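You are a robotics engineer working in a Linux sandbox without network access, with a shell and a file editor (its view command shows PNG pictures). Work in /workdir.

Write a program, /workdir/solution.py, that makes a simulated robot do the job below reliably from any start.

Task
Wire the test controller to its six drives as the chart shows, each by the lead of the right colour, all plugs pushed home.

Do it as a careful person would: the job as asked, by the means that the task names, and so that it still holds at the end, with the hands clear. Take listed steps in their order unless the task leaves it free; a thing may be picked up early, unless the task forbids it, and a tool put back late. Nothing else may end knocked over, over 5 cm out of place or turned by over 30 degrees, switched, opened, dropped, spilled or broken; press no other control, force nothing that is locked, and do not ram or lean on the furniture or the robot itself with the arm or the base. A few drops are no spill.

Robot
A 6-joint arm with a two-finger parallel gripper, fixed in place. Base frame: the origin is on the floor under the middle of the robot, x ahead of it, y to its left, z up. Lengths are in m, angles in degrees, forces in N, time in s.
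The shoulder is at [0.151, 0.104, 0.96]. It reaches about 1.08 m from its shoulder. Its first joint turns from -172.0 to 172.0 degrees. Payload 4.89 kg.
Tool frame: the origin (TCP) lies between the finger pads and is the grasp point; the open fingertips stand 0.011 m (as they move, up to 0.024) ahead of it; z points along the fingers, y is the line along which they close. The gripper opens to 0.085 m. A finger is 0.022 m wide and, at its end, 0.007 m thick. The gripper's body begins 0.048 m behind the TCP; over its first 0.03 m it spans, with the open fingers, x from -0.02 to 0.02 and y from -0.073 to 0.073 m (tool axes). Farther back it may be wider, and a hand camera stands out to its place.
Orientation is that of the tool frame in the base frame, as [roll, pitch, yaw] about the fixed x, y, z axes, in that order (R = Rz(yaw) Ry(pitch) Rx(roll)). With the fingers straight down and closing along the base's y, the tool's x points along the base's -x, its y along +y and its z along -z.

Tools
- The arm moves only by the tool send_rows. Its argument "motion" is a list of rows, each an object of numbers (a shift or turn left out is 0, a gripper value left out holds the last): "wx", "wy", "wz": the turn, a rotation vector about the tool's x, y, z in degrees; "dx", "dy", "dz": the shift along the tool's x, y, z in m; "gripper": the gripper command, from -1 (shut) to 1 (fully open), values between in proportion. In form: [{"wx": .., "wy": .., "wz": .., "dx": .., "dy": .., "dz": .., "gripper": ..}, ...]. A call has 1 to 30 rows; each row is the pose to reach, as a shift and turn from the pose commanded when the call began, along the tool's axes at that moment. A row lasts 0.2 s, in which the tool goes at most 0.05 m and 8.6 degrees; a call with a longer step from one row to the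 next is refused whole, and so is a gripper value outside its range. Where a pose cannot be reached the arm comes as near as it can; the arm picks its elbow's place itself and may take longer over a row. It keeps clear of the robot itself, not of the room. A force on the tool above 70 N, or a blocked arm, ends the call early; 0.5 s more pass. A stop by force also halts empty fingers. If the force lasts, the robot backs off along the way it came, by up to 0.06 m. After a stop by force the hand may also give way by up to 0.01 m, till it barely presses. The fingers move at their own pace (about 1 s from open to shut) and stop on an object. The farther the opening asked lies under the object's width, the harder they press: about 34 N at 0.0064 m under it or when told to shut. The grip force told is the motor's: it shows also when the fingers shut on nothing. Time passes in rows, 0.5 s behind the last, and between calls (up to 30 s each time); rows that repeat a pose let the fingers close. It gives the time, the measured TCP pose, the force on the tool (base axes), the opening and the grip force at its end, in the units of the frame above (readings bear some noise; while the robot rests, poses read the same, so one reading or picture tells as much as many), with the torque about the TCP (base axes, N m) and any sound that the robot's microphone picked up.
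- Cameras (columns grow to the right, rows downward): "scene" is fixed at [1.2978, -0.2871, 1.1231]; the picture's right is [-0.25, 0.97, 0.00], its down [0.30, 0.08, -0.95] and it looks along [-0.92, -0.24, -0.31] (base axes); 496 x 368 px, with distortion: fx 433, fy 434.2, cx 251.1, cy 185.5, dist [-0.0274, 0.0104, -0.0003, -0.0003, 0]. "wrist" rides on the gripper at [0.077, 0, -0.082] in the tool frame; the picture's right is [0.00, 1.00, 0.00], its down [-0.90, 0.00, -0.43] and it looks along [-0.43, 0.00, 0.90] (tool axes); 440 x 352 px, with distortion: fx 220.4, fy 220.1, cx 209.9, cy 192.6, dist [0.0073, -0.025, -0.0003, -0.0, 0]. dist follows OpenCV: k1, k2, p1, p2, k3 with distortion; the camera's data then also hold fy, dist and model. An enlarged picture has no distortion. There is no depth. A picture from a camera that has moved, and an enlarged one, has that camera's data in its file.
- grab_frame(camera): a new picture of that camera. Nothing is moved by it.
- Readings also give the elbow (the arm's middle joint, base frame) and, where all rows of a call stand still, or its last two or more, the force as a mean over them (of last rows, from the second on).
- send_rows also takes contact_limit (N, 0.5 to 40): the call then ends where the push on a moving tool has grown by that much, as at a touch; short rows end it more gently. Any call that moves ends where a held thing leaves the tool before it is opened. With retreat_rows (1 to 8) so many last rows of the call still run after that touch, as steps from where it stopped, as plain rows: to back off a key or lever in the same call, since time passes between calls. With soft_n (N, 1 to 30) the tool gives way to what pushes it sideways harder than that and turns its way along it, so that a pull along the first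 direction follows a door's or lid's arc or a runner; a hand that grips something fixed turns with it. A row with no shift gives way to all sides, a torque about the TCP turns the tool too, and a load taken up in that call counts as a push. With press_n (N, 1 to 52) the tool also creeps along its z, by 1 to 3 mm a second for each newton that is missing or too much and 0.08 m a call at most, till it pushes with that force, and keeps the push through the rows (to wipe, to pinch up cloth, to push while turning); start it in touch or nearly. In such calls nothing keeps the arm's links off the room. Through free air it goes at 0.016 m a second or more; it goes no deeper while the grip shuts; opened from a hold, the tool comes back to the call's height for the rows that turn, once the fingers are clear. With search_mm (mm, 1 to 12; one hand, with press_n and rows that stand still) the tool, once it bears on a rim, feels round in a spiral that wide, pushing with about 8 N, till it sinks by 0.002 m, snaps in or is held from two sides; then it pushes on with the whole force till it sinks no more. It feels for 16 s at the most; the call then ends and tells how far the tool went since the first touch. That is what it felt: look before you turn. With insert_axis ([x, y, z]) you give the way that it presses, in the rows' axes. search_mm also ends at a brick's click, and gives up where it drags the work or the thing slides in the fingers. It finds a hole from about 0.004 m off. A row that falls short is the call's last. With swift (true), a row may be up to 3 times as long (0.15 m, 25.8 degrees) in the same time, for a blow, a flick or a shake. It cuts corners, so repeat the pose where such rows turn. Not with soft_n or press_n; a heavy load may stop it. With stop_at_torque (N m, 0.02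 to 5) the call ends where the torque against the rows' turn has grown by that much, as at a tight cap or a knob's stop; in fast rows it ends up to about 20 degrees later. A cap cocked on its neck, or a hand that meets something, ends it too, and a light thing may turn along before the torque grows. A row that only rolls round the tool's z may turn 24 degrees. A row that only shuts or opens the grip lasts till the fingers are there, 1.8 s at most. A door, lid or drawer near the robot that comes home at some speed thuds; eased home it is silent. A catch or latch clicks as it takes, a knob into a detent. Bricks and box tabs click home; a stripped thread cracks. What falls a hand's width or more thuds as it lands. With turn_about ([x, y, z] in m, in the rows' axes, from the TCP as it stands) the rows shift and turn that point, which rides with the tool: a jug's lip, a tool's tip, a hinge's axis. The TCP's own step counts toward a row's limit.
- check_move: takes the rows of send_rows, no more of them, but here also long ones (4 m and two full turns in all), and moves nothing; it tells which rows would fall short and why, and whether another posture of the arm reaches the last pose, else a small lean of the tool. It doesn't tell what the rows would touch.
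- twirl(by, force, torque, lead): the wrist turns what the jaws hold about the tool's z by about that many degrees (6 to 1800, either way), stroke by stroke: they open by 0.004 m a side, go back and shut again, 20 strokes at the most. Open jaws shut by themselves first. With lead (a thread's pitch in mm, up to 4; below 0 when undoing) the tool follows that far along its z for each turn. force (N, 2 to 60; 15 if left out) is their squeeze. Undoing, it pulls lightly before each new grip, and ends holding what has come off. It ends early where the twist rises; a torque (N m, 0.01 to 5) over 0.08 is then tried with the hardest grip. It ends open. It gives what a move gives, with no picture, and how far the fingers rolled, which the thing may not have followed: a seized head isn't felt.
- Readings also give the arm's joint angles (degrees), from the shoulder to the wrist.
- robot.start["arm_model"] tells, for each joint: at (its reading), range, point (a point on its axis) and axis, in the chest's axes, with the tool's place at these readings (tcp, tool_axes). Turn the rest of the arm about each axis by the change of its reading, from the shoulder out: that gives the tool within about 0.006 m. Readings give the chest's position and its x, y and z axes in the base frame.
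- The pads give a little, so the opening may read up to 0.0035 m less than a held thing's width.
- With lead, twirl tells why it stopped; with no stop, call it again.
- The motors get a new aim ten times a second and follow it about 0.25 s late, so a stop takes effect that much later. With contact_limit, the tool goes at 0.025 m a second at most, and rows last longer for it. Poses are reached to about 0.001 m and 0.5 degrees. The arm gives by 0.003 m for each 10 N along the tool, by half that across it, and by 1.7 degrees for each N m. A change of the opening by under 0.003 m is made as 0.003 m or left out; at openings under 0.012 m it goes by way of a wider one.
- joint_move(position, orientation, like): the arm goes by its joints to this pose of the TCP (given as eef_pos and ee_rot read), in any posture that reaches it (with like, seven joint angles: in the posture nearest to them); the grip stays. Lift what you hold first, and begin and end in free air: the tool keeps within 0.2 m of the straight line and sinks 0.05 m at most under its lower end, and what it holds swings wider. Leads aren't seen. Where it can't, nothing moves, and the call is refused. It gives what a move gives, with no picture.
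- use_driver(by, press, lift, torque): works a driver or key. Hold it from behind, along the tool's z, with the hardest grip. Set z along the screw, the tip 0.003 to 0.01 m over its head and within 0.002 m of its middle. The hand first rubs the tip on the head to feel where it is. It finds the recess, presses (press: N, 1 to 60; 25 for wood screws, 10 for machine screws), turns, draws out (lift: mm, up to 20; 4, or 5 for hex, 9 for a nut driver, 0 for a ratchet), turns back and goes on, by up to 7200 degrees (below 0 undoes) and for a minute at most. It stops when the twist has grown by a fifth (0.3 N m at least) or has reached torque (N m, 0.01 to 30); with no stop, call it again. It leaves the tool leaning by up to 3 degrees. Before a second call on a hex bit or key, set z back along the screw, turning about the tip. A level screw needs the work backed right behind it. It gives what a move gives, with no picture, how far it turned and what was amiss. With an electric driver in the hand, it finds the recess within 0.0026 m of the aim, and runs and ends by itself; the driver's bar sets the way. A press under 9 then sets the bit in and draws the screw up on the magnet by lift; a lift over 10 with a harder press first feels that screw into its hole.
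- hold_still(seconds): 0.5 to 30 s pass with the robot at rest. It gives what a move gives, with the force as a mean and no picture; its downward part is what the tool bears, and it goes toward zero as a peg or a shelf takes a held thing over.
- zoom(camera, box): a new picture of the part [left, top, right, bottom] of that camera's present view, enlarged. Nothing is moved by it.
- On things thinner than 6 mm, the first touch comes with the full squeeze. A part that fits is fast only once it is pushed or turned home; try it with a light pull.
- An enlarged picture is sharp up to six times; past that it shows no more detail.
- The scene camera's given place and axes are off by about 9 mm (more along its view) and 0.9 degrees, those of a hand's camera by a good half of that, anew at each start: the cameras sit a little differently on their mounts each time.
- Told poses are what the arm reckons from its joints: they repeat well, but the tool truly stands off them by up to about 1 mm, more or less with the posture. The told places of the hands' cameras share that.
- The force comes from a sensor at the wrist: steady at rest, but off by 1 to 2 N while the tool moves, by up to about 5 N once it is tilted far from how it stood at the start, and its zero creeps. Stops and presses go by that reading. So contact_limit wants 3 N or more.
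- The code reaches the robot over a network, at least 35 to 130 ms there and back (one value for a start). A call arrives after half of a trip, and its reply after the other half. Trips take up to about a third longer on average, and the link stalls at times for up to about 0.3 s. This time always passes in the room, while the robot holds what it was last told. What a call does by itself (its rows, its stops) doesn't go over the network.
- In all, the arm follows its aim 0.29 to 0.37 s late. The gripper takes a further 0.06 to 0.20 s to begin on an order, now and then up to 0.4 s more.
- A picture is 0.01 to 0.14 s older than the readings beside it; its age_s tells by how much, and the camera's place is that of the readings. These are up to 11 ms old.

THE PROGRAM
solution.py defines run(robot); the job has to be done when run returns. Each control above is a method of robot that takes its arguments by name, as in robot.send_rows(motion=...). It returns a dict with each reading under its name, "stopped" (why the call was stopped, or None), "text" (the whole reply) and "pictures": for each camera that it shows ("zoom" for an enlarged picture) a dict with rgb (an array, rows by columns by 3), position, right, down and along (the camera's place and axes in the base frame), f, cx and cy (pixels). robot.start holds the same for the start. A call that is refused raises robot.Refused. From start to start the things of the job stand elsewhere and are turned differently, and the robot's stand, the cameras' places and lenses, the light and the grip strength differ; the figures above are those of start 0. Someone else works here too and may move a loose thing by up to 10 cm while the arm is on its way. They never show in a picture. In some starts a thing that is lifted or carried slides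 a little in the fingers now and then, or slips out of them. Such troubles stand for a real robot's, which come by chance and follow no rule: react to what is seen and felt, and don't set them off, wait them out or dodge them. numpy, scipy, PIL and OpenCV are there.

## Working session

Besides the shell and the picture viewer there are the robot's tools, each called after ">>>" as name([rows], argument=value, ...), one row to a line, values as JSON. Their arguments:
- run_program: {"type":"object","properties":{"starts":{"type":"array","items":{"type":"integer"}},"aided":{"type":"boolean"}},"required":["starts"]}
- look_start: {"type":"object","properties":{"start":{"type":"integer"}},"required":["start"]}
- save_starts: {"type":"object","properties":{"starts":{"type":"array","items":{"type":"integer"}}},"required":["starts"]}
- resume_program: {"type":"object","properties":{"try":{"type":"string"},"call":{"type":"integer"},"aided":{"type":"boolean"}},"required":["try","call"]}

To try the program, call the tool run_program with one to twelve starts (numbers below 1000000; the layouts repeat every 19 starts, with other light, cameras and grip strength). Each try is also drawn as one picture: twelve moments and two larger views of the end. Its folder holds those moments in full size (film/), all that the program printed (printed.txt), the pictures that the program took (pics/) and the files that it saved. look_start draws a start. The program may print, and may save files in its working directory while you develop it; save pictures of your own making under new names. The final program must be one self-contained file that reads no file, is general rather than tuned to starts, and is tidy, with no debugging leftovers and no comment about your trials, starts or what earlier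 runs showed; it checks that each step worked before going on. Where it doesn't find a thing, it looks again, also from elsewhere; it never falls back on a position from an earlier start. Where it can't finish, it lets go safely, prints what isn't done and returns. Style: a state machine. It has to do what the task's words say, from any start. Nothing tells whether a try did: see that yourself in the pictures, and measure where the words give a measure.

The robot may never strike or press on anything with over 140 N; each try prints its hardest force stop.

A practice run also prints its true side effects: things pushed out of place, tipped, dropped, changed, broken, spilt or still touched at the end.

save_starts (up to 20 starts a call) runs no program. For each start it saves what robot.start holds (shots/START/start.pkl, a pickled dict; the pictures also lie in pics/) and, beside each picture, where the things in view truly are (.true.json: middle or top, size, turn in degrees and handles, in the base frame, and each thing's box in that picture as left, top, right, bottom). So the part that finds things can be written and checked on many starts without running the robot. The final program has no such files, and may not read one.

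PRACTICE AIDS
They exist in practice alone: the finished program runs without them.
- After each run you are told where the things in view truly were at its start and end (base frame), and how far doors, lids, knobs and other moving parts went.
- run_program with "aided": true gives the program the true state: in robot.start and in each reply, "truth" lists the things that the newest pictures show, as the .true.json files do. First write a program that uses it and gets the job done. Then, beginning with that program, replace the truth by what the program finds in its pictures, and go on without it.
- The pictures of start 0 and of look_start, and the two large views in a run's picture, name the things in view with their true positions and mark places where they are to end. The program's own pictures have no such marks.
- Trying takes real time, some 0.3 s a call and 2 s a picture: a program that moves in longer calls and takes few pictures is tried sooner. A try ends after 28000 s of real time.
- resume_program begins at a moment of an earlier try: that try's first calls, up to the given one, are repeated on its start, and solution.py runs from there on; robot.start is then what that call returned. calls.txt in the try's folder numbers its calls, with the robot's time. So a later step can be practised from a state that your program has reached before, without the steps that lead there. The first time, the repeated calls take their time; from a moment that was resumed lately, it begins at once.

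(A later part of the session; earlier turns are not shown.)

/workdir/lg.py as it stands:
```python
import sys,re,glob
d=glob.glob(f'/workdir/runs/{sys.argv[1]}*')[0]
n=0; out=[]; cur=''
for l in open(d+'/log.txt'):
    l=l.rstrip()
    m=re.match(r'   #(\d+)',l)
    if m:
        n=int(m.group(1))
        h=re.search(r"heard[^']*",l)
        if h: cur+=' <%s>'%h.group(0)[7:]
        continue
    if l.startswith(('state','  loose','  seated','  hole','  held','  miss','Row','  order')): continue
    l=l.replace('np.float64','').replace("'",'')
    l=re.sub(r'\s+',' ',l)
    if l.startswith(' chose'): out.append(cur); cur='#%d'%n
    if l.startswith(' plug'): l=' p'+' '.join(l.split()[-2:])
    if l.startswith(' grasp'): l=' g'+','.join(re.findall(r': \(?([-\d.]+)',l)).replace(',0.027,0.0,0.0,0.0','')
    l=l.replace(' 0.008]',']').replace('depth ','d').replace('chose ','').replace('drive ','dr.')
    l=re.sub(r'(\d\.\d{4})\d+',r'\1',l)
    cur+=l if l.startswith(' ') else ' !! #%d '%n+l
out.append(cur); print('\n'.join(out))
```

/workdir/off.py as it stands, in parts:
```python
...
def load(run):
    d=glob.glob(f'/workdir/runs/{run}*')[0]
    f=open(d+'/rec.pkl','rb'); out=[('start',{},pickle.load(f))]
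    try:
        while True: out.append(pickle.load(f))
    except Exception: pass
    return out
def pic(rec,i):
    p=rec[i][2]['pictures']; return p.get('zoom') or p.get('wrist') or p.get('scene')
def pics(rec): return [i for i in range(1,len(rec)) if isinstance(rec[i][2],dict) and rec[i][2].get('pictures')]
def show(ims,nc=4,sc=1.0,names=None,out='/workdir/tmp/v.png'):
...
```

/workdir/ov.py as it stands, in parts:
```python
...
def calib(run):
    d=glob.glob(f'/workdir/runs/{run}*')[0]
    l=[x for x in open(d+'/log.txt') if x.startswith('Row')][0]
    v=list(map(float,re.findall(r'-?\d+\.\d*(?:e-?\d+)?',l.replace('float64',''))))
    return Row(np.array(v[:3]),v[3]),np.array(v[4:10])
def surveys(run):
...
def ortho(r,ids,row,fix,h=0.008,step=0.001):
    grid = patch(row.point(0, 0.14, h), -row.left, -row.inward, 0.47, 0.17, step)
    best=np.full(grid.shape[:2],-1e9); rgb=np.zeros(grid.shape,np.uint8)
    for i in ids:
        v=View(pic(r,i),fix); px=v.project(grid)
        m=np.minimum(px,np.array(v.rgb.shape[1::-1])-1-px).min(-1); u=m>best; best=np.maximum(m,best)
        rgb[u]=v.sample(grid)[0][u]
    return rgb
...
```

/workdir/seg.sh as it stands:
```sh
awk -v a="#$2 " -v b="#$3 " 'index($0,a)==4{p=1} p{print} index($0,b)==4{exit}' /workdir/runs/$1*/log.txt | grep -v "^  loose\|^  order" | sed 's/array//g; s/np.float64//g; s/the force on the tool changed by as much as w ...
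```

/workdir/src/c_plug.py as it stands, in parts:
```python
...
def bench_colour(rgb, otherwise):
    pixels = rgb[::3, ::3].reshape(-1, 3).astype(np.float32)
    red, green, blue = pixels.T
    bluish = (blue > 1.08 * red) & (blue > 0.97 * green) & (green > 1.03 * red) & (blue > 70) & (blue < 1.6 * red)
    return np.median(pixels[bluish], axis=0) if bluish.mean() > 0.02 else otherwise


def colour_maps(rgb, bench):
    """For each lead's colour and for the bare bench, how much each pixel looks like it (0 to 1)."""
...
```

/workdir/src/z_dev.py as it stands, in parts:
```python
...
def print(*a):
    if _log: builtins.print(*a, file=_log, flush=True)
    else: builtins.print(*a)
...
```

>>> run_program(starts=[501,508,509,510,512,505,496,511,506,502])

```text
start 501: the program ran to its end; ended at 1120 s after 611 calls; force stops 0; side effects: none; picture: runs/020_start501/film.png
truly, at the start (base frame, m): red lead middle [0.229, 0.652, 0.742]; red plug middle [0.343, 0.647, 0.748], turned -105.0 degrees; red plug middle [0.33, 0.599, 0.748], turned -103.0 degrees; green lead middle [0.292, 0.336, 0.743]; green plug middle [0.399, 0.374, 0.748], turned -83.0 degrees; green plug middle [0.405, 0.323, 0.748], turned -83.0 degrees; yellow lead middle [0.34, 0.557, 0.743]; yellow plug middle [0.45, 0.586, 0.748], turned -89.0 degrees; yellow plug middle [0.451, 0.534, 0.748], turned -89.0 degrees; orange lead middle [0.267, 0.193, 0.743]; orange plug middle [0.364, 0.253, 0.748], turned -71.0 degrees; orange plug middle [0.38, 0.204, 0.748], turned -71.0 degrees; purple lead middle [0.343, 0.879, 0.743]; purple plug middle [0.455, 0.899, 0.748], turned -93.0 degrees; purple plug middle [0.452, 0.847, 0.748], turned -93.0 degrees; white lead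 middle [0.314, 0.476, 0.743]
truly, at the end (base frame, m): red lead middle [0.42, 0.771, 0.76]; red plug middle [0.505, 0.9, 0.776], turned -90.0 degrees; red plug middle [0.505, 0.643, 0.776], turned -90.0 degrees; green lead middle [0.423, 0.683, 0.757]; yellow lead middle [0.429, 0.593, 0.757]; orange lead middle [0.424, 0.464, 0.763]; orange plug middle [0.505, 0.597, 0.776], turned -90.0 degrees; orange plug middle [0.505, 0.33, 0.776], turned -90.0 degrees; purple lead middle [0.423, 0.376, 0.761]; purple plug middle [0.505, 0.245, 0.776], turned -90.0 degrees; white lead middle [0.421, 0.288, 0.758]; white plug middle [0.505, 0.16, 0.776], turned -90.0 degrees
real 1580 s; filled 12 home 12 picks 24 troubles 8 t 1119.5

start 508: the program ran to its end; ended at 512 s after 282 calls; force stops 0; side effects: none; picture: runs/020_start508/film.png
truly, at the start (base frame, m): red lead middle [0.689, -0.392, 0.743]; red plug middle [0.715, -0.503, 0.748], turned 180.0 degrees; red plug middle [0.663, -0.502, 0.748], turned 180.0 degrees; green lead middle [0.215, -0.449, 0.746]; green plug middle [0.289, -0.533, 0.748], turned -150.0 degrees; green plug middle [0.244, -0.559, 0.748], turned -150.0 degrees; yellow lead middle [0.577, -0.409, 0.743]; yellow plug middle [0.547, -0.519, 0.748], turned 151.0 degrees; yellow plug middle [0.502, -0.494, 0.748], turned 151.0 degrees; orange lead middle [0.264, -0.342, 0.743]; orange plug middle [0.289, -0.452, 0.748], turned 179.0 degrees; orange plug middle [0.237, -0.451, 0.748], turned 179.0 degrees; purple lead middle [0.791, -0.363, 0.743]; purple plug middle [0.808, -0.475, 0.748], turned 175.0 degrees; purple plug middle [0.756, -0.471, 0.748], turned 175.0 degrees; white lead middle [0.387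, -0.445, 0.743]
truly, at the end (base frame, m): red lead middle [0.721, -0.521, 0.757]; red plug middle [0.85, -0.604, 0.776], turned -180.0 degrees; green lead middle [0.633, -0.522, 0.759]; yellow lead middle [0.546, -0.526, 0.758]; yellow plug middle [0.413, -0.605, 0.776], turned 180.0 degrees; orange lead middle [0.414, -0.525, 0.762]; orange plug middle [0.28, -0.605, 0.776], turned 180.0 degrees; purple lead middle [0.328, -0.522, 0.762]; purple plug middle [0.195, -0.605, 0.776], turned 180.0 degrees; white lead middle [0.238, -0.522, 0.757]; white plug middle [0.367, -0.605, 0.777], turned -179.0 degrees; white plug middle [0.11, -0.605, 0.776], turned 180.0 degrees
real 823 s; filled 12 home 12 picks 12 troubles 0 t 512.0

start 509: the program ran to its end; ended at 600 s after 317 calls; force stops 0; side effects: none; picture: runs/020_start509/film.png
truly, at the start (base frame, m): red lead middle [0.56, -0.317, 0.743]; red plug middle [0.59, -0.427, 0.748], turned -178.0 degrees; red plug middle [0.538, -0.428, 0.748], turned -178.0 degrees; green lead middle [0.288, -0.391, 0.743]; green plug middle [0.325, -0.499, 0.748], turned -174.0 degrees; green plug middle [0.274, -0.504, 0.748], turned -174.0 degrees; yellow lead middle [0.571, -0.43, 0.748]; yellow plug middle [0.631, -0.526, 0.748], turned 168.0 degrees; yellow plug middle [0.58, -0.516, 0.748], turned 168.0 degrees; orange lead middle [0.149, -0.398, 0.743]; orange plug middle [0.202, -0.498, 0.748], turned -165.0 degrees; orange plug middle [0.152, -0.511, 0.748], turned -165.0 degrees; purple lead middle [0.774, -0.351, 0.743]; purple plug middle [0.809, -0.458, 0.748], turned -175.0 degrees; purple plug middle [0.757, -0.463, 0.748], turned -175.0 degrees; white lead middle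 [0.4, -0.4, 0.743]
truly, at the end (base frame, m): red lead middle [0.722, -0.47, 0.759]; red plug middle [0.85, -0.555, 0.776], turned -180.0 degrees; red plug middle [0.593, -0.555, 0.776], turned 180.0 degrees; green lead middle [0.633, -0.473, 0.758]; green plug middle [0.765, -0.555, 0.776], turned -180.0 degrees; green plug middle [0.503, -0.555, 0.776], turned 180.0 degrees; yellow lead middle [0.543, -0.488, 0.758]; yellow plug middle [0.413, -0.555, 0.776], turned 179.0 degrees; yellow plug middle [0.68, -0.555, 0.776], turned 0.0 degrees; orange lead middle [0.415, -0.475, 0.761]; orange plug middle [0.547, -0.555, 0.776], turned -180.0 degrees; orange plug middle [0.28, -0.555, 0.776], turned 180.0 degrees; purple lead middle [0.328, -0.473, 0.762]; purple plug middle [0.457, -0.555, 0.776], turned -180.0 degrees; purple plug middle [0.195, -0.555, 0.777], turned 179.0 degrees; white lead middle [0.238, -0.472, 0.757]
real 955 s; filled 12 home 12 picks 14 troubles 0 t 599.5

start 510: the program ran to its end; ended at 789 s after 438 calls; force stops 0; side effects: none; picture: runs/020_start510/film.png
truly, at the start (base frame, m): red lead middle [0.567, -0.493, 0.743]; red plug middle [0.601, -0.601, 0.748], turned -175.0 degrees; red plug middle [0.549, -0.605, 0.748], turned -175.0 degrees; green lead middle [0.233, -0.502, 0.743]; green plug middle [0.227, -0.615, 0.748], turned 164.0 degrees; green plug middle [0.177, -0.601, 0.748], turned 164.0 degrees; yellow lead middle [0.429, -0.495, 0.745]; yellow plug middle [0.474, -0.597, 0.748], turned -169.0 degrees; yellow plug middle [0.424, -0.61, 0.748], turned -170.0 degrees; orange lead middle [0.021, -0.498, 0.743]; orange plug middle [0.07, -0.601, 0.748], turned -168.0 degrees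; orange plug middle [0.019, -0.611, 0.748], turned -168.0 degrees; purple lead middle [0.792, -0.509, 0.743]; purple plug middle [0.769, -0.62, 0.748], turned 154.0 degrees; purple plug middle [0.722, -0.598, 0.748], turned 155.0 degrees; white lead middle [0.385, -0.482, 0.745]
truly, at the end (base frame, m): red lead middle [0.621, -0.571, 0.758]; red plug middle [0.75, -0.655, 0.776], turned -180.0 degrees; green lead middle [0.532, -0.572, 0.759]; green plug middle [0.665, -0.655, 0.776], turned 180.0 degrees; green plug middle [0.403, -0.654, 0.777], turned -180.0 degrees; yellow lead middle [0.447, -0.576, 0.76]; yellow plug middle [0.313, -0.655, 0.776], turned 180.0 degrees; orange lead middle [0.314, -0.574, 0.763]; orange plug middle [0.18, -0.655, 0.776], turned 180.0 degrees; purple lead middle [0.226, -0.572, 0.761]; purple plug middle [0.357, -0.655, 0.776], turned -180.0 degrees; purple plug middle [0.096, -0.655, 0.776], turned 179.0 degrees; white lead middle [0.138, -0.57, 0.759]; white plug middle [0.267, -0.655, 0.776], turned -178.0 degrees; white plug middle [0.01, -0.655, 0.776], turned 179.0 degrees
real 1229 s; filled 12 home 12 picks 17 troubles 1 t 788.9

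start 512: the program ran to its end; ended at 573 s after 316 calls; force stops 0; side effects: none; picture: runs/020_start512/film.png
truly, at the start (base frame, m): red lead middle [0.653, -0.48, 0.743]; red plug middle [0.625, -0.59, 0.748], turned 152.0 degrees; red plug middle [0.579, -0.566, 0.748], turned 152.0 degrees; green lead middle [0.16, -0.458, 0.744]; green plug middle [0.25, -0.53, 0.748], turned -137.0 degrees; green plug middle [0.203, -0.561, 0.748], turned -144.0 degrees; yellow lead middle [0.484, -0.445, 0.743]; yellow plug middle [0.517, -0.553, 0.748], turned -177.0 degrees; yellow plug middle [0.465, -0.557, 0.748], turned -177.0 degrees; orange lead middle [0.168, -0.486, 0.745]; orange plug middle [0.142, -0.596, 0.748], turned 153.0 degrees; orange plug middle [0.098, -0.574, 0.748], turned 151.0 degrees; purple lead middle [0.79, -0.504, 0.743]; purple plug middle [0.759, -0.613, 0.748], turned 151.0 degrees; purple plug middle [0.714, -0.588, 0.748], turned 151.0 degrees; white lead middle [0.295, -0.486, 0.743]
truly, at the end (base frame, m): red lead middle [0.671, -0.57, 0.761]; red plug middle [0.8, -0.655, 0.776], turned -180.0 degrees; red plug middle [0.543, -0.655, 0.777], turned 179.0 degrees; green lead middle [0.584, -0.572, 0.765]; green plug middle [0.453, -0.655, 0.776], turned 0.0 degrees; green plug middle [0.715, -0.655, 0.776], turned 0.0 degrees; yellow lead middle [0.496, -0.576, 0.759]; yellow plug middle [0.363, -0.655, 0.776], turned 180.0 degrees; orange lead middle [0.364, -0.574, 0.762]; orange plug middle [0.497, -0.655, 0.776], turned -180.0 degrees; orange plug middle [0.23, -0.655, 0.776], turned 179.0 degrees; purple lead middle [0.276, -0.574, 0.758]; purple plug middle [0.407, -0.655, 0.776],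 turned -180.0 degrees; purple plug middle [0.145, -0.655, 0.776], turned 180.0 degrees; white lead middle [0.188, -0.572, 0.758]; white plug middle [0.317, -0.655, 0.776], turned -180.0 degrees
real 985 s; filled 12 home 12 picks 14 troubles 0 t 573.0

start 505: the program ran to its end; ended at 514 s after 303 calls; force stops 0; side effects: none; picture: runs/020_start505/film.png
truly, at the start (base frame, m): red lead middle [0.496, -0.462, 0.743]; red plug middle [0.544, -0.566, 0.748], turned -164.0 degrees; red plug middle [0.503, -0.572, 0.748], turned -163.0 degrees; green lead middle [0.14, -0.398, 0.745]; green plug middle [0.137, -0.519, 0.748], turned 167.0 degrees; green plug middle [0.092, -0.491, 0.748], turned 172.0 degrees; yellow lead middle [0.415, -0.417, 0.743]; yellow plug middle [0.43, -0.529, 0.748], turned 174.0 degrees; yellow plug middle [0.379, -0.524, 0.748], turned 174.0 degrees; orange lead middle [0.071, -0.394, 0.744]; orange plug middle [0.041, -0.493, 0.748], turned 146.0 degrees; orange plug middle [-0.009, -0.485, 0.748], turned 149.0 degrees; purple lead middle [0.605, -0.44, 0.743]; purple plug middle [0.684, -0.518, 0.748], turned -146.0 degrees; purple plug middle [0.643, -0.548, 0.748], turned -151.0 degrees; white lead middle [0.248, -0.393, 0.743]
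truly, at the end (base frame, m): red lead middle [0.57, -0.521, 0.758]; red plug middle [0.7, -0.605, 0.776], turned -180.0 degrees; red plug middle [0.443, -0.605, 0.776], turned 180.0 degrees; green lead middle [0.484, -0.523, 0.76]; green plug middle [0.615, -0.605, 0.776], turned 180.0 degrees; green plug middle [0.352, -0.605, 0.776], turned -180.0 degrees; yellow lead middle [0.396, -0.525, 0.759]; yellow plug middle [0.53, -0.605, 0.776], turned -180.0 degrees; yellow plug middle [0.263, -0.605, 0.776], turned 179.0 degrees; orange lead middle [0.263, -0.524, 0.762]; orange plug middle [0.397, -0.605, 0.776], turned -180.0 degrees; orange plug middle [0.13, -0.605, 0.776], turned 180.0 degrees; purple lead middle [0.176, -0.524, 0.757]; purple plug middle [0.307, -0.605, 0.776], turned -179.0 degrees; purple plug middle [0.045, -0.605, 0.776], turned 180.0 degrees; white lead middle [0.088, -0.522, 0.757]
real 889 s; filled 12 home 12 picks 13 troubles 0 t 514.0

start 496: the program ran to its end; ended at 534 s after 305 calls; force stops 0; side effects: none; picture: runs/020_start496/film.png
truly, at the start (base frame, m): red lead middle [0.69, -0.461, 0.743]; red plug middle [0.695, -0.577, 0.748], turned 165.0 degrees; red plug middle [0.644, -0.563, 0.748], turned 165.0 degrees; green lead middle [0.319, -0.434, 0.743]; green plug middle [0.333, -0.547, 0.748], turned 174.0 degrees; green plug middle [0.282, -0.541, 0.748], turned 174.0 degrees; yellow lead middle [0.597, -0.452, 0.747]; yellow plug middle [0.62, -0.561, 0.748], turned 18.0 degrees; yellow plug middle [0.552, -0.545, 0.748], turned -32.0 degrees; orange lead middle [0.143, -0.409, 0.743]; orange plug middle [0.197, -0.509, 0.748], turned -165.0 degrees; orange plug middle [0.147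, -0.522, 0.748], turned -165.0 degrees; purple lead middle [0.768, -0.357, 0.74]; purple plug middle [0.774, -0.47, 0.748], turned 170.0 degrees; purple plug middle [0.723, -0.461, 0.748], turned 170.0 degrees; white lead middle [0.469, -0.475, 0.743]
truly, at the end (base frame, m): red lead middle [0.721, -0.571, 0.757]; red plug middle [0.85, -0.655, 0.776], turned -180.0 degrees; green lead middle [0.634, -0.572, 0.761]; green plug middle [0.765, -0.654, 0.776], turned -180.0 degrees; green plug middle [0.503, -0.655, 0.776], turned 180.0 degrees; yellow lead middle [0.547, -0.576, 0.76]; yellow plug middle [0.413, -0.655, 0.776], turned 0.0 degrees; orange lead middle [0.413, -0.576, 0.758]; orange plug middle [0.28, -0.655, 0.776], turned 180.0 degrees; purple lead middle [0.327, -0.573, 0.762]; purple plug middle [0.458, -0.655, 0.776], turned 180.0 degrees; purple plug middle [0.195, -0.655, 0.776], turned 180.0 degrees; white lead middle [0.237, -0.571, 0.756]; white plug middle [0.367, -0.655, 0.775], turned 180.0 degrees; white plug middle [0.11, -0.655, 0.776], turned 180.0 degrees
real 868 s; filled 12 home 12 picks 13 troubles 0 t 533.7

start 511: the program ran to its end; ended at 715 s after 362 calls; force stops 0; side effects: none; picture: runs/020_start511/film.png
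truly, at the start (base frame, m): red lead middle [0.516, -0.34, 0.743]; red plug middle [0.576, -0.437, 0.748], turned -161.0 degrees; red plug middle [0.527, -0.453, 0.748], turned -161.0 degrees; green lead middle [0.174, -0.38, 0.746]; green plug middle [0.238, -0.476, 0.748], turned -158.0 degrees; green plug middle [0.194, -0.489, 0.748], turned -157.0 degrees; yellow lead middle [0.369, -0.362, 0.743]; yellow plug middle [0.435, -0.457, 0.748], turned -156.0 degrees; yellow plug middle [0.39, -0.471, 0.748], turned -157.0 degrees; orange lead middle [0.091, -0.354, 0.746]; orange plug middle [0.063, -0.461, 0.748], turned 152.0 degrees; orange plug middle [0.014, -0.44, 0.748], turned 153.0 degrees; purple lead middle [0.604, -0.369, 0.743]; purple plug middle [0.675, -0.458, 0.748], turned -155.0 degrees; purple plug middle [0.627, -0.48, 0.748], turned -155.0 degrees; white lead middle [0.327, -0.404, 0.749]
truly, at the end (base frame, m): red lead middle [0.622, -0.471, 0.758]; red plug middle [0.75, -0.555, 0.776], turned -180.0 degrees; red plug middle [0.493, -0.555, 0.776], turned 180.0 degrees; green lead middle [0.524, -0.509, 0.778]; green plug middle [0.664, -0.555, 0.776], turned 2.0 degrees; green plug middle [0.403, -0.555, 0.777], turned 0.0 degrees; yellow lead middle [0.444, -0.5, 0.756]; yellow plug middle [0.58, -0.555, 0.777], turned -172.0 degrees; yellow plug middle [0.313, -0.555, 0.776], turned 180.0 degrees; orange lead middle [0.314, -0.474, 0.762]; orange plug middle [0.447, -0.555, 0.776], turned -180.0 degrees; orange plug middle [0.18, -0.555, 0.776], turned 180.0 degrees; purple lead middle [0.226, -0.473, 0.76]; purple plug middle [0.357, -0.555, 0.776], turned -180.0 degrees; purple plug middle [0.095, -0.555, 0.776], turned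 179.0 degrees; white lead middle [0.139, -0.472, 0.761]
real 1194 s; filled 12 home 12 picks 15 troubles 1 t 715.0

start 506: the program ran to its end; ended at 794 s after 402 calls; force stops 0; side effects: none; picture: runs/020_start506/film.png
truly, at the start (base frame, m): red lead middle [0.555, -0.37, 0.743]; red plug middle [0.612, -0.468, 0.748], turned -163.0 degrees; red plug middle [0.562, -0.484, 0.748], turned -163.0 degrees; green lead middle [0.202, -0.357, 0.745]; green plug middle [0.278, -0.441, 0.748], turned -150.0 degrees; green plug middle [0.234, -0.466, 0.748], turned -152.0 degrees; yellow lead middle [0.476, -0.365, 0.743]; yellow plug middle [0.496, -0.477, 0.748], turned 177.0 degrees; yellow plug middle [0.444, -0.474, 0.748], turned 177.0 degrees; orange lead middle [0.146, -0.386, 0.745]; orange plug middle [0.112, -0.496, 0.748], turned 149.0 degrees; orange plug middle [0.069, -0.468, 0.748], turned 149.0 degrees; purple lead middle [0.751, -0.38, 0.743]; purple plug middle [0.799, -0.483, 0.748], turned -168.0 degrees; purple plug middle [0.748, -0.493, 0.748], turned -168.0 degrees; white lead middle [0.332, -0.348, 0.743]
truly, at the end (base frame, m): red lead middle [0.672, -0.471, 0.758]; red plug middle [0.8, -0.555, 0.776], turned -180.0 degrees; red plug middle [0.542, -0.555, 0.776], turned -180.0 degrees; green lead middle [0.58, -0.472, 0.758]; green plug middle [0.714, -0.554, 0.776], turned -178.0 degrees; green plug middle [0.453, -0.555, 0.775], turned 179.0 degrees; yellow lead middle [0.489, -0.478, 0.754]; yellow plug middle [0.629, -0.554, 0.776], turned -177.0 degrees; yellow plug middle [0.362, -0.554, 0.775], turned -179.0 degrees; orange lead middle [0.36, -0.475, 0.758]; orange plug middle [0.496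, -0.555, 0.776], turned -177.0 degrees; orange plug middle [0.23, -0.555, 0.776], turned 180.0 degrees; purple lead middle [0.287, -0.486, 0.768]; purple plug middle [0.407, -0.555, 0.776], turned 0.0 degrees; purple plug middle [0.145, -0.555, 0.776], turned 179.0 degrees; white lead middle [0.187, -0.472, 0.757]
real 1374 s; filled 12 home 12 picks 18 troubles 2 t 794.0

start 502: the program ran to its end; ended at 616 s after 318 calls; force stops 0; side effects: none; picture: runs/020_start502/film.png
truly, at the start (base frame, m): red lead middle [0.738, -0.402, 0.743]; red plug middle [0.717, -0.514, 0.748], turned 156.0 degrees; red plug middle [0.669, -0.493, 0.748], turned 156.0 degrees; green lead middle [0.343, -0.326, 0.743]; green plug middle [0.405, -0.423, 0.748], turned -158.0 degrees; green plug middle [0.357, -0.436, 0.748], turned -160.0 degrees; yellow lead middle [0.601, -0.355, 0.743]; yellow plug middle [0.619, -0.467, 0.748], turned 176.0 degrees; yellow plug middle [0.567, -0.463, 0.748], turned 176.0 degrees; orange lead middle [0.263, -0.364, 0.743]; orange plug middle [0.259, -0.478, 0.748], turned 167.0 degrees; orange plug middle [0.21, -0.463, 0.748], turned 163.0 degrees; purple lead middle [0.854, -0.396, 0.743]; purple plug middle [0.915, -0.491, 0.748], turned -161.0 degrees; purple plug middle [0.866, -0.509, 0.748], turned -161.0 degrees; white lead middle [0.471, -0.382, 0.743]
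truly, at the end (base frame, m): red lead middle [0.771, -0.47, 0.76]; red plug middle [0.9, -0.555, 0.776], turned -180.0 degrees; green lead middle [0.684, -0.473, 0.758]; yellow lead middle [0.596, -0.476, 0.757]; orange lead middle [0.464, -0.476, 0.759]; orange plug middle [0.33, -0.555, 0.776], turned 180.0 degrees; purple lead middle [0.376, -0.473, 0.761]; purple plug middle [0.245, -0.555, 0.776], turned 180.0 degrees; white lead middle [0.289, -0.471, 0.758]; white plug middle [0.417, -0.555, 0.776], turned -180.0 degrees; white plug middle [0.16, -0.555, 0.776], turned 180.0 degrees
real 956 s; filled 12 home 12 picks 14 troubles 0 t 616.3
```

```bash
cd /workdir && mkdir -p bak/v20 && cp src/*.py bak/v20/ && for s in 501 508 509 510 512 505 496 511 506 502; do echo == $s; python3 lg.py 020_start$s | grep "!!\|drag\|caught\|trapped\|standing\|backed\|pop\|anew\|hooked\|unclear\|dangling" | grep -v "^#[0-9]* [a-z]* \[[^!]*!! #[0-9]* filled" | cut -c1-270; done; python3 - <<'EOF'
from ov import *
ims,labs=[],[]
for run,sel in (('020_start511',[-5,-4,-3,-2,-1]),('020_start506',[-4,-3,-2,-1])):
    r=load(run); row,fix=calib(run); S=surveys(run)
    for i in sel: ims.append(ortho(r,S[i][:2],row,fix)); labs.append(f'{run[-3:]} {S[i][1]}')
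show(ims,3,0.55,labs)
EOF
```

```text
== 501
 !! #22 find_controller: the controller isnt found drives [0.3702, 0.2852, 0.2003] drives [-0.1998, -0.2846, -0.3694] chart [red, orange, green, purple, yellow, white] [0 3 1 4 2 5]
#50 orange None -> drag drag [-0.2943 0.2074 0.008 ] 0.065 end [-0.2871 0.1435 0.008 ] to [-0.37 0.23] gap 0.0032
#107 yellow [0.125 0.207] -> dr.E p0.64 0.99 g1.338,0.022,0.008,0.0,0.0 p0.81 0.78 !! #120 line_up: the plug sits badly in the fingers aside [0.18 0.2]
#373 orange [-0.311 0.197] -> B [-0.2 0.21] !! #375 inspect: the plug is no longer there
#388 orange None -> drag drag [-0.3264 0.2115 0.008 ] 0.071 end [-0.2823 0.1565 0.008 ] to [-0.12 0.23] gap 0.0032
#401 orange None -> drag drag [-0.1321 0.2473 0.008 ] 0.065 end [-0.1015 0.1903 0.008 ] to [0.06 0.22] gap 0.0035 dangling [orange] curl -0.96
#414 orange [0.088 0.163] -> B [0.02 0.21] p0.83 0.53 g1.035,0.027,0.024,0.0,0.0 p0.88 0.93 d0.0077 <snap> d0.0118 trapped orange
#437 orange [-0.029 0.225] -> dr.B !! #439 inspect: the plug is no longer there
#444 orange [-0.028 0.226] -> dr.B !! #446 inspect: the plug is no longer there trapped orange
#451 orange [-0.027 0.226] -> dr.B !! #453 inspect: the plug is no longer there trapped orange
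#466 orange anew from port B to port B [-0.2 0.21] -0.6666 p0.79 0.59 g2.873,0.027,-0.056,-0.008,0.037 p0.79 0.86 <pop> d0.0088 <snap> d0.0127
#498 orange anew from port B to port B [-0.16 0.22] -0.8333 !! #500 inspect: the plug is no longer there
#512 orange None -> drag drag [0.057 0.0587 0.008 ] 0.342 end [0.0128 0.396 0.008 ] to [0.07 0.07] gap 0.0 !! #518 drag_cord: the fingers dont hold the cord alone trapped orange
#573 orange standing out at port B [-0.2 0.5 2.4 -0.1 -0. -0.1 -0.4 0. -0. 0.2 0. 0.4] p0.8 1.0 g0.352,0.027,-0.016,0.0,0.0 p0.78 0.84 !! #611 filled 12 home 12 picks 24 troubles 8 t 1119.5
== 508
== 509
== 510
#113 purple [-0.107 0.176] -> D p0.87 0.96 g2.779,0.027,-0.032,0.0,0.0 p0.85 0.9 touch 0.0006 !! #123 take_plug: the fingers dont hold the plug alone
#291 orange [-0.357 0.118] -> dr.B [0.07 0.21] p0.83 1.0 g0.25 p0.87 0.88 touch 0.0009 slid [-0.8 0.1 -0.3] -1 d0.0087 <snap> d0.0129 trapped orange
#313 orange anew from the dr.for port B to the dr.for port B [0.07 0.21] 1.0 p0.83 1.0 g0.0 p0.76 0.74 <pop> d0.008 <snap> d0.0123
#372 purple standing out at port D [-0.1 -0.3 -0.1 -0.3 0.8 0.3 1.2 1.8 -0.1 0.1 0.2 -0.4] p0.74 0.97 g0.0 p0.75 0.79
#404 purple standing out at the dr.for port D [-0.2 -0.1 0. -0.5 0.9 0. 0. 1.9 0. -0. -0.1 -0.2] p0.74 0.98 g0.0 p0.62 0.68 !! #438 filled 12 home 12 picks 17 troubles 1 t 788.9
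== 512
== 505
== 496
#58 white [-0.162 0.22] -> F p0.68 0.97 g0.415,0.027,-0.008,-0.008,0.0 p0.6 0.44 d0.0052 d0.0067 d0.0077 backed out slid [ 0.3 0.1 -0.3] -3 d0.0063 d0.0074 <snap> d0.0117 curl 1.0
== 511
#80 yellow [0.053 0.115] -> dr.E [-0.09 0.19] p0.85 0.99 g0.0 p0.89 0.96 slid [-1.6 0.1 0.7] 0 slid [-3.1 0.4 1.8] 1 d0.0071 d0.0099 d0.0148 backed out slid [-5.5 -0.2 2.5] 0 unclear hold 0.58 True !! #103 line_up: the plug sits badly in the fingers aside [0.22 0.07] cu
#173 purple anew from the dr.for port D to the dr.for port D [-0.01 0.2] 1.0 p0.75 0.99 g0.0 p0.77 0.83 <pop> d0.0093 <snap> d0.0137
== 506
#234 purple anew from the dr.for port D to the dr.for port D [-0.02 0.21] 0.25 p0.8 0.99 g0.0 p0.75 0.77 <pop> d0.0082 <snap> d0.0116
#256 purple [-0.032 0.185] -> D p0.85 0.97 g0.0 p0.87 0.94 slid [ 4.2 -0. -3.6] 12 slid [ 3.7 -0. -2.8] 10 d0.0021 searched, d0.0022 d0.0169 d0.0171 backed out unclear hold 0.44 False !! #276 line_up: the plug sits badly in the fingers aside [-0.04 0.21]
#284 purple [-0.047 0.065] -> D p0.79 0.96 g2.294,0.027,-0.056,-0.008,0.037 p0.86 0.91 touch -0.0043 !! #294 take_plug: the fingers dont hold the plug alone trapped purple
#299 purple anew from the dr.for port D to the dr.for port D [-0.02 0.21] 1.0 p0.75 0.98 g0.0 p0.71 0.78 <pop> d0.0079 <snap> d0.0123
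== 502
```

View /workdir/tmp/v.png

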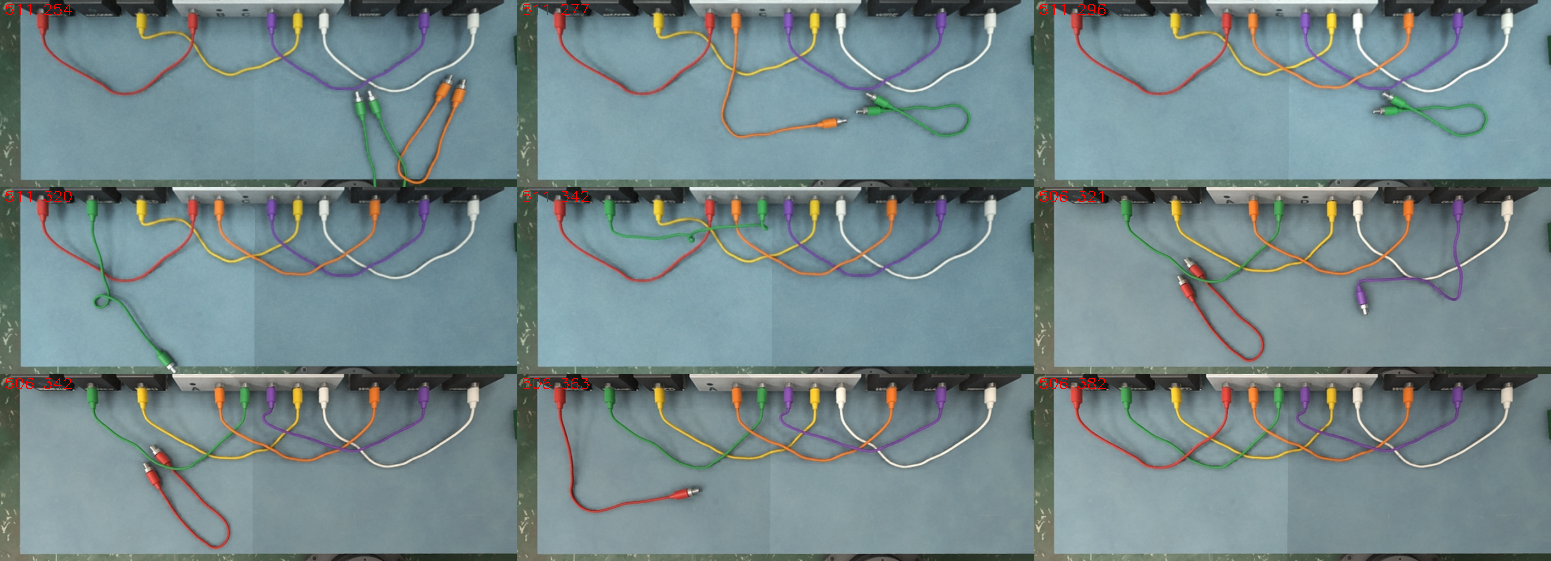

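```bash
cd /workdir && python3 lg.py 020_start511 | cut -c1-330 | sed -n 5,8p; bash seg.sh 020_start511 88 112 170 | grep -v "^state"; python3 - <<'EOF'
from ov import *
r=load('020_start511'); ids=[i for i in pics(r) if 88<i<=135]; last=pics(r)[-6:]
ids=ids[:9]+last[1:4]
show([pic(r,i)['rgb'] for i in ids],4,0.85,ids)
EOF
```

```text
#80 yellow [0.053 0.115] -> dr.E [-0.09 0.19] p0.85 0.99 g0.0 p0.89 0.96 slid [-1.6 0.1 0.7] 0 slid [-3.1 0.4 1.8] 1 d0.0071 d0.0099 d0.0148 backed out slid [-5.5 -0.2 2.5] 0 unclear hold 0.58 True !! #103 line_up: the plug sits badly in the fingers aside [0.22 0.07] curl -1.0
#111 yellow [0.262 0.024] -> dr.E [-0.09 0.19] p0.9 0.99 g0.232 p0.93 0.95 d0.0017 <snap> searched, d0.0123 d0.0122
#133 yellow [-0.085 0.086] -> E p0.87 1.0 g0.0 p0.9 0.98 d0.0099 <snap> d0.0138 curl 1.0
#152 purple [0.248 0.092] -> dr.D [-0.01 0.2] p0.9 0.95 g0.0 p0.92 0.95 d0.009 <snap> d0.0133
   #88 zoom
  held (([ 0.0008, -0.0002,  0.0164]), ([-1.,  0., -0.])) 0.95 was (([ 0.0008, -0.0002,  0.0164]), ([-1.,  0., -0.])) seen [ 0.0023 -0.0002  0.0148] [-0.9996 -0.0002  0.0
   #89 t=169.0 send n=18  p=[0.4318, -0.4529, 1.1668] r=[-179.9, -0.5, 90.0] F=[0.5, 0.1, -0.4] gap=0.016  
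   #90 t=171.2 send n=7  p=[0.2622, -0.4581, 1.166] r=[-179.9, 0.2, 89.5] F=[0.0, 0.3, 0.2] gap=0.016  
   #91 t=177.1 send n=25  p=[0.5802, -0.5082, 0.8532] r=[179.6, 0.3, 90.0] F=[1.2, -0.1, 0.5] gap=0.016  
   #92 t=179.3 send n=7  p=[0.5802, -0.5235, 0.7975] r=[179.6, 0.0, 89.7] F=[3.3, 0.9, 9.6] gap=0.0157  
   #93 zoom
  held (([-0.0008, -0.0002,  0.0171]), ([-1.    , -0.    , -0.0056])) 0.52 was (([ 0.0008, -0.0002,  0.0164]), ([-1.,  0., -0.])) seen [ 0.0008 -0.0001  0.0155] [-0.9998 
  slid [-1.6  0.1  0.7] 0
  hole [ 0.0003  0.     -0.0009]
   #94 t=181.1 send n=2  p=[0.58, -0.5218, 0.7949] r=[180.0, -0.3, 89.7] F=[3.2, -0.9, 12.4] gap=0.0157  
   #95 zoom
  held (([-0.0024, -0.0002,  0.0182]), ([-1.    , -0.    ,  0.0088])) 0.53 was (([-0.0008, -0.0002,  0.0171]), ([-1.    , -0.    , -0.0056])) seen [-0.0008  0.0002  0.016
  slid [-3.1  0.4  1.8] 1
  hole [ 0.0002 -0.     -0.0006]
   #96 t=183.1 send n=3  p=[0.5799, -0.5318, 0.7926] r=[-179.9, 0.1, 89.7] F=[2.9, -0.6, 7.5] gap=0.0157  
  miss [-0.0007 -0.0052  0.0021]
   #97 t=186.0 send n=14 {'contact_limit': 12} p=[0.5789, -0.5443, 0.7893] r=[-179.6, -0.3, 89.8] F=[2.3, 2.4, 1.9] gap=0.0157 row 11: the force on the tool changed by as
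  depth 0.0071
   #98 t=188.1 send n=10 {'contact_limit': 18} p=[0.5801, -0.5473, 0.7867] r=[-179.4, -1.0, 89.9] F=[0.9, 1.7, 2.2] gap=0.0157 row 7: LIMIT 
  depth 0.0099
   #99 t=190.7 send n=10 {'contact_limit': 28} p=[0.5801, -0.5526, 0.7857] r=[-179.3, -2.2, 89.8] F=[0.7, 0.5, 1.9] gap=0.0157 row 10: the force on the tool changed by as
  depth 0.0148
   #100 t=193.3 send n=9  p=[0.58, -0.5213, 0.7873] r=[-179.2, -0.5, 89.9] F=[-0.1, -2.1, 4.1] gap=0.0157  
  backed out
   #101 zoom
  held (([-0.0048, -0.0002,  0.0189]), ([-1.    ,  0.    ,  0.0006])) 0.53 was (([-0.0024, -0.0002,  0.0182]), ([-1.    , -0.    ,  0.0088])) seen [-0.0032 -0.0004  0.017
  slid [-5.5 -0.2  2.5] 0
  hole None
   #102 t=195.2 send n=2  p=[0.5799, -0.5165, 0.7934] r=[179.7, -0.4, 89.9] F=[0.3, -0.5, 0.2] gap=0.0157  
   #103 zoom
  unclear hold 0.58 True
line_up: the plug sits badly in the fingers
   #104 t=197.5 send n=4  p=[0.58, -0.4986, 0.7935] r=[179.7, -0.4, 89.9] F=[0.5, -0.3, 0.6] gap=0.0157  
  aside [0.22  0.07  0.008]
   #105 t=199.3 send n=2 {'contact_limit': 7} p=[0.5991, -0.4969, 0.7927] r=[-179.7, -0.2, 89.9] F=[-0.2, -0.1, 0.5] gap=0.0157  
   #106 t=200.8 send n=4 {'contact_limit': 4} p=[0.6002, -0.4972, 0.7883] r=[-179.9, -0.3, 89.9] F=[0.9, 0.2, 2.9] gap=0.0157 row 4: LIMIT 
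   #107 t=202.1 send n=1  p=[0.5995, -0.4976, 0.7876] r=[-179.8, -0.3, 89.9] F=[0.68, 0.1, 0.69] gap=0.0265  
   #108 t=205.7 send n=8 {'contact_limit': 6} p=[0.5993, -0.4972, 0.857] r=[-179.9, -0.2, 89.9] F=[0.3, -0.3, 0.0] gap=0.0265  
   #109 t=208.7 send n=11  p=[0.3798, -0.4451, 1.1697] r=[-179.9, -6.9, 89.7] F=[0.3, 0.7, -0.1] gap=0.0265  
   #110 zoom
   #111 zoom
  curl -1.0
  chose yellow [0.262 0.024 0.008] -> dr.E [-0.09   0.19   0.008]
   #112 t=214.3 send n=12  p=[0.6235, -0.5965, 0.8759] r=[180.0, 12.1, 69.7] F=[-0.1, -0.9, 0.5] gap=0.0265  
```

View /workdir/tmp/v.png

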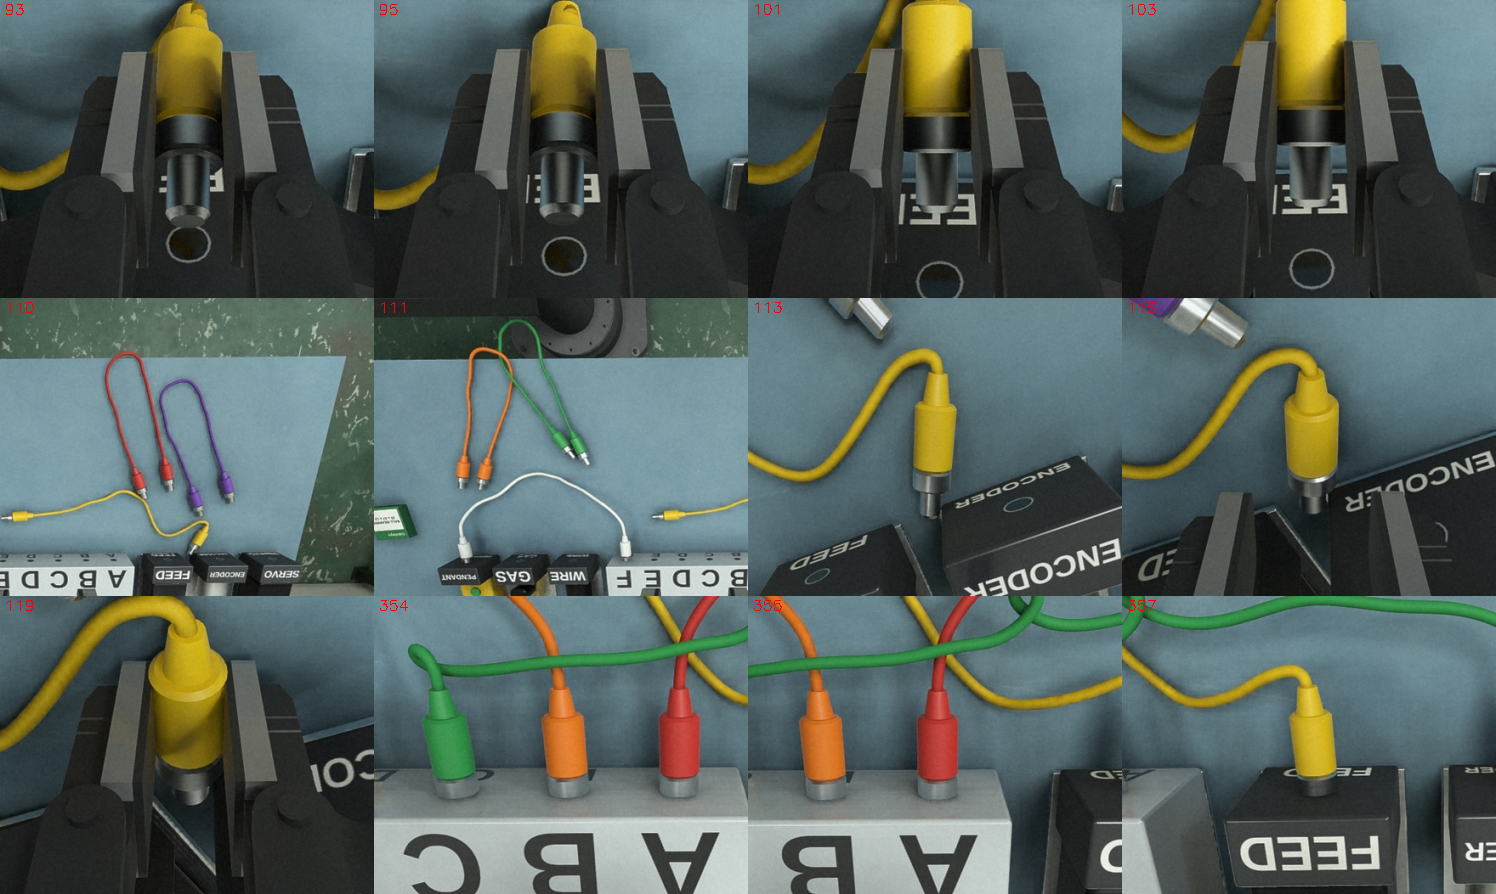

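```bash
cd /workdir && grep -h "^  held" runs/019*/log.txt runs/020*/log.txt | sed 's/.*)) \([0-9.]*\) was.*/\1/' | sort -n | head -30 | tr '\n' ' '; echo; grep -h "^  held" runs/019*/log.txt runs/020*/log.txt | wc -l; for d in runs/019* runs/020*; do grep -B1 "^  held" $d/log.txt | grep -B1 ")) 0\.[567][0-9]* was" | grep zoom | awk -v d=$d '{printf "%s %s; ", substr(d,15), $1}'; done; echo; python3 - <<'EOF'
from ov import *
run='020_start501'; r=load(run); S=surveys(run); row,fix=calib(run)
ids=[S[0][1],375,439,500]
ims=[]
bench=bench_colour(pic(r,S[0][0])['rgb'],None); print(bench)
for i in ids:
    rgb=pic(r,i)['rgb']; m=colour_maps(rgb,bench); ims+=[rgb,255*np.dstack([m['red'],m['orange'],m['yellow']])]
    relative = cv2.GaussianBlur(rgb.astype(np.float32), (0, 0), 0.5) / np.float32(bench_colour(rgb, bench))
    h,s,v=cv2.split(cv2.cvtColor(relative, cv2.COLOR_RGB2HSV)); h=(h+25)%360-25
    print(i,bench_colour(rgb,bench),np.histogram(h[(s>0.5)&(v>0.4)],np.arange(-14,64,3))[0])
print(np.arange(-14,64,3))
show(ims,4,0.85,[i for i in ids for _ in 'ab'])
EOF
```

```text
0.52 0.53 0.53 0.66 0.69 0.69 0.72 0.73 0.74 0.74 0.74 0.74 0.75 0.76 0.76 0.77 0.77 0.77 0.78 0.79 0.79 0.79 0.8 0.8 0.8 0.8 0.8 0.81 0.81 0.81 
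494
403 #326; 412 #170; 412 #269; 412 #291; 416 #27; 416 #50; 496 #75; 501 #583; 505 #67; 505 #83; 505 #88; 505 #235; 506 #242; 506 #267; 506 #269; 506 #307; 510 #321; 510 #380; 510 #412; 511 #93; 511 #95; 511 #101; 
[194. 232. 244.]
46 [183. 219. 231.] [  0   0   0   0   0  87 199  10   1   4  18 100 405 791 557 435 448 313 545 752  62   0   3   4   0]
375 [182. 218. 230.] [   0    0    0    0    0    0    0    0    2  133  637 1022 1274 1787 2321 4074 1981  403    0    0    0    0    0    0    0]
439 [207. 247. 254.] [   0    0    0    0    0    0    0    0    0   44   87  207  319  463  604 1221 2578  523    0    0    0    0    0    0    0]
500 [173. 207. 217.] [   0    0    0    0    1 3129 3051   32    1   60  448  568  508  744 1025 2566  340    4    0    0    0    0    0    0    0]
[-14 -11  -8  -5  -2   1   4   7  10  13  16  19  22  25  28  31  34  37  40  43  46  49  52  55  58  61]
```

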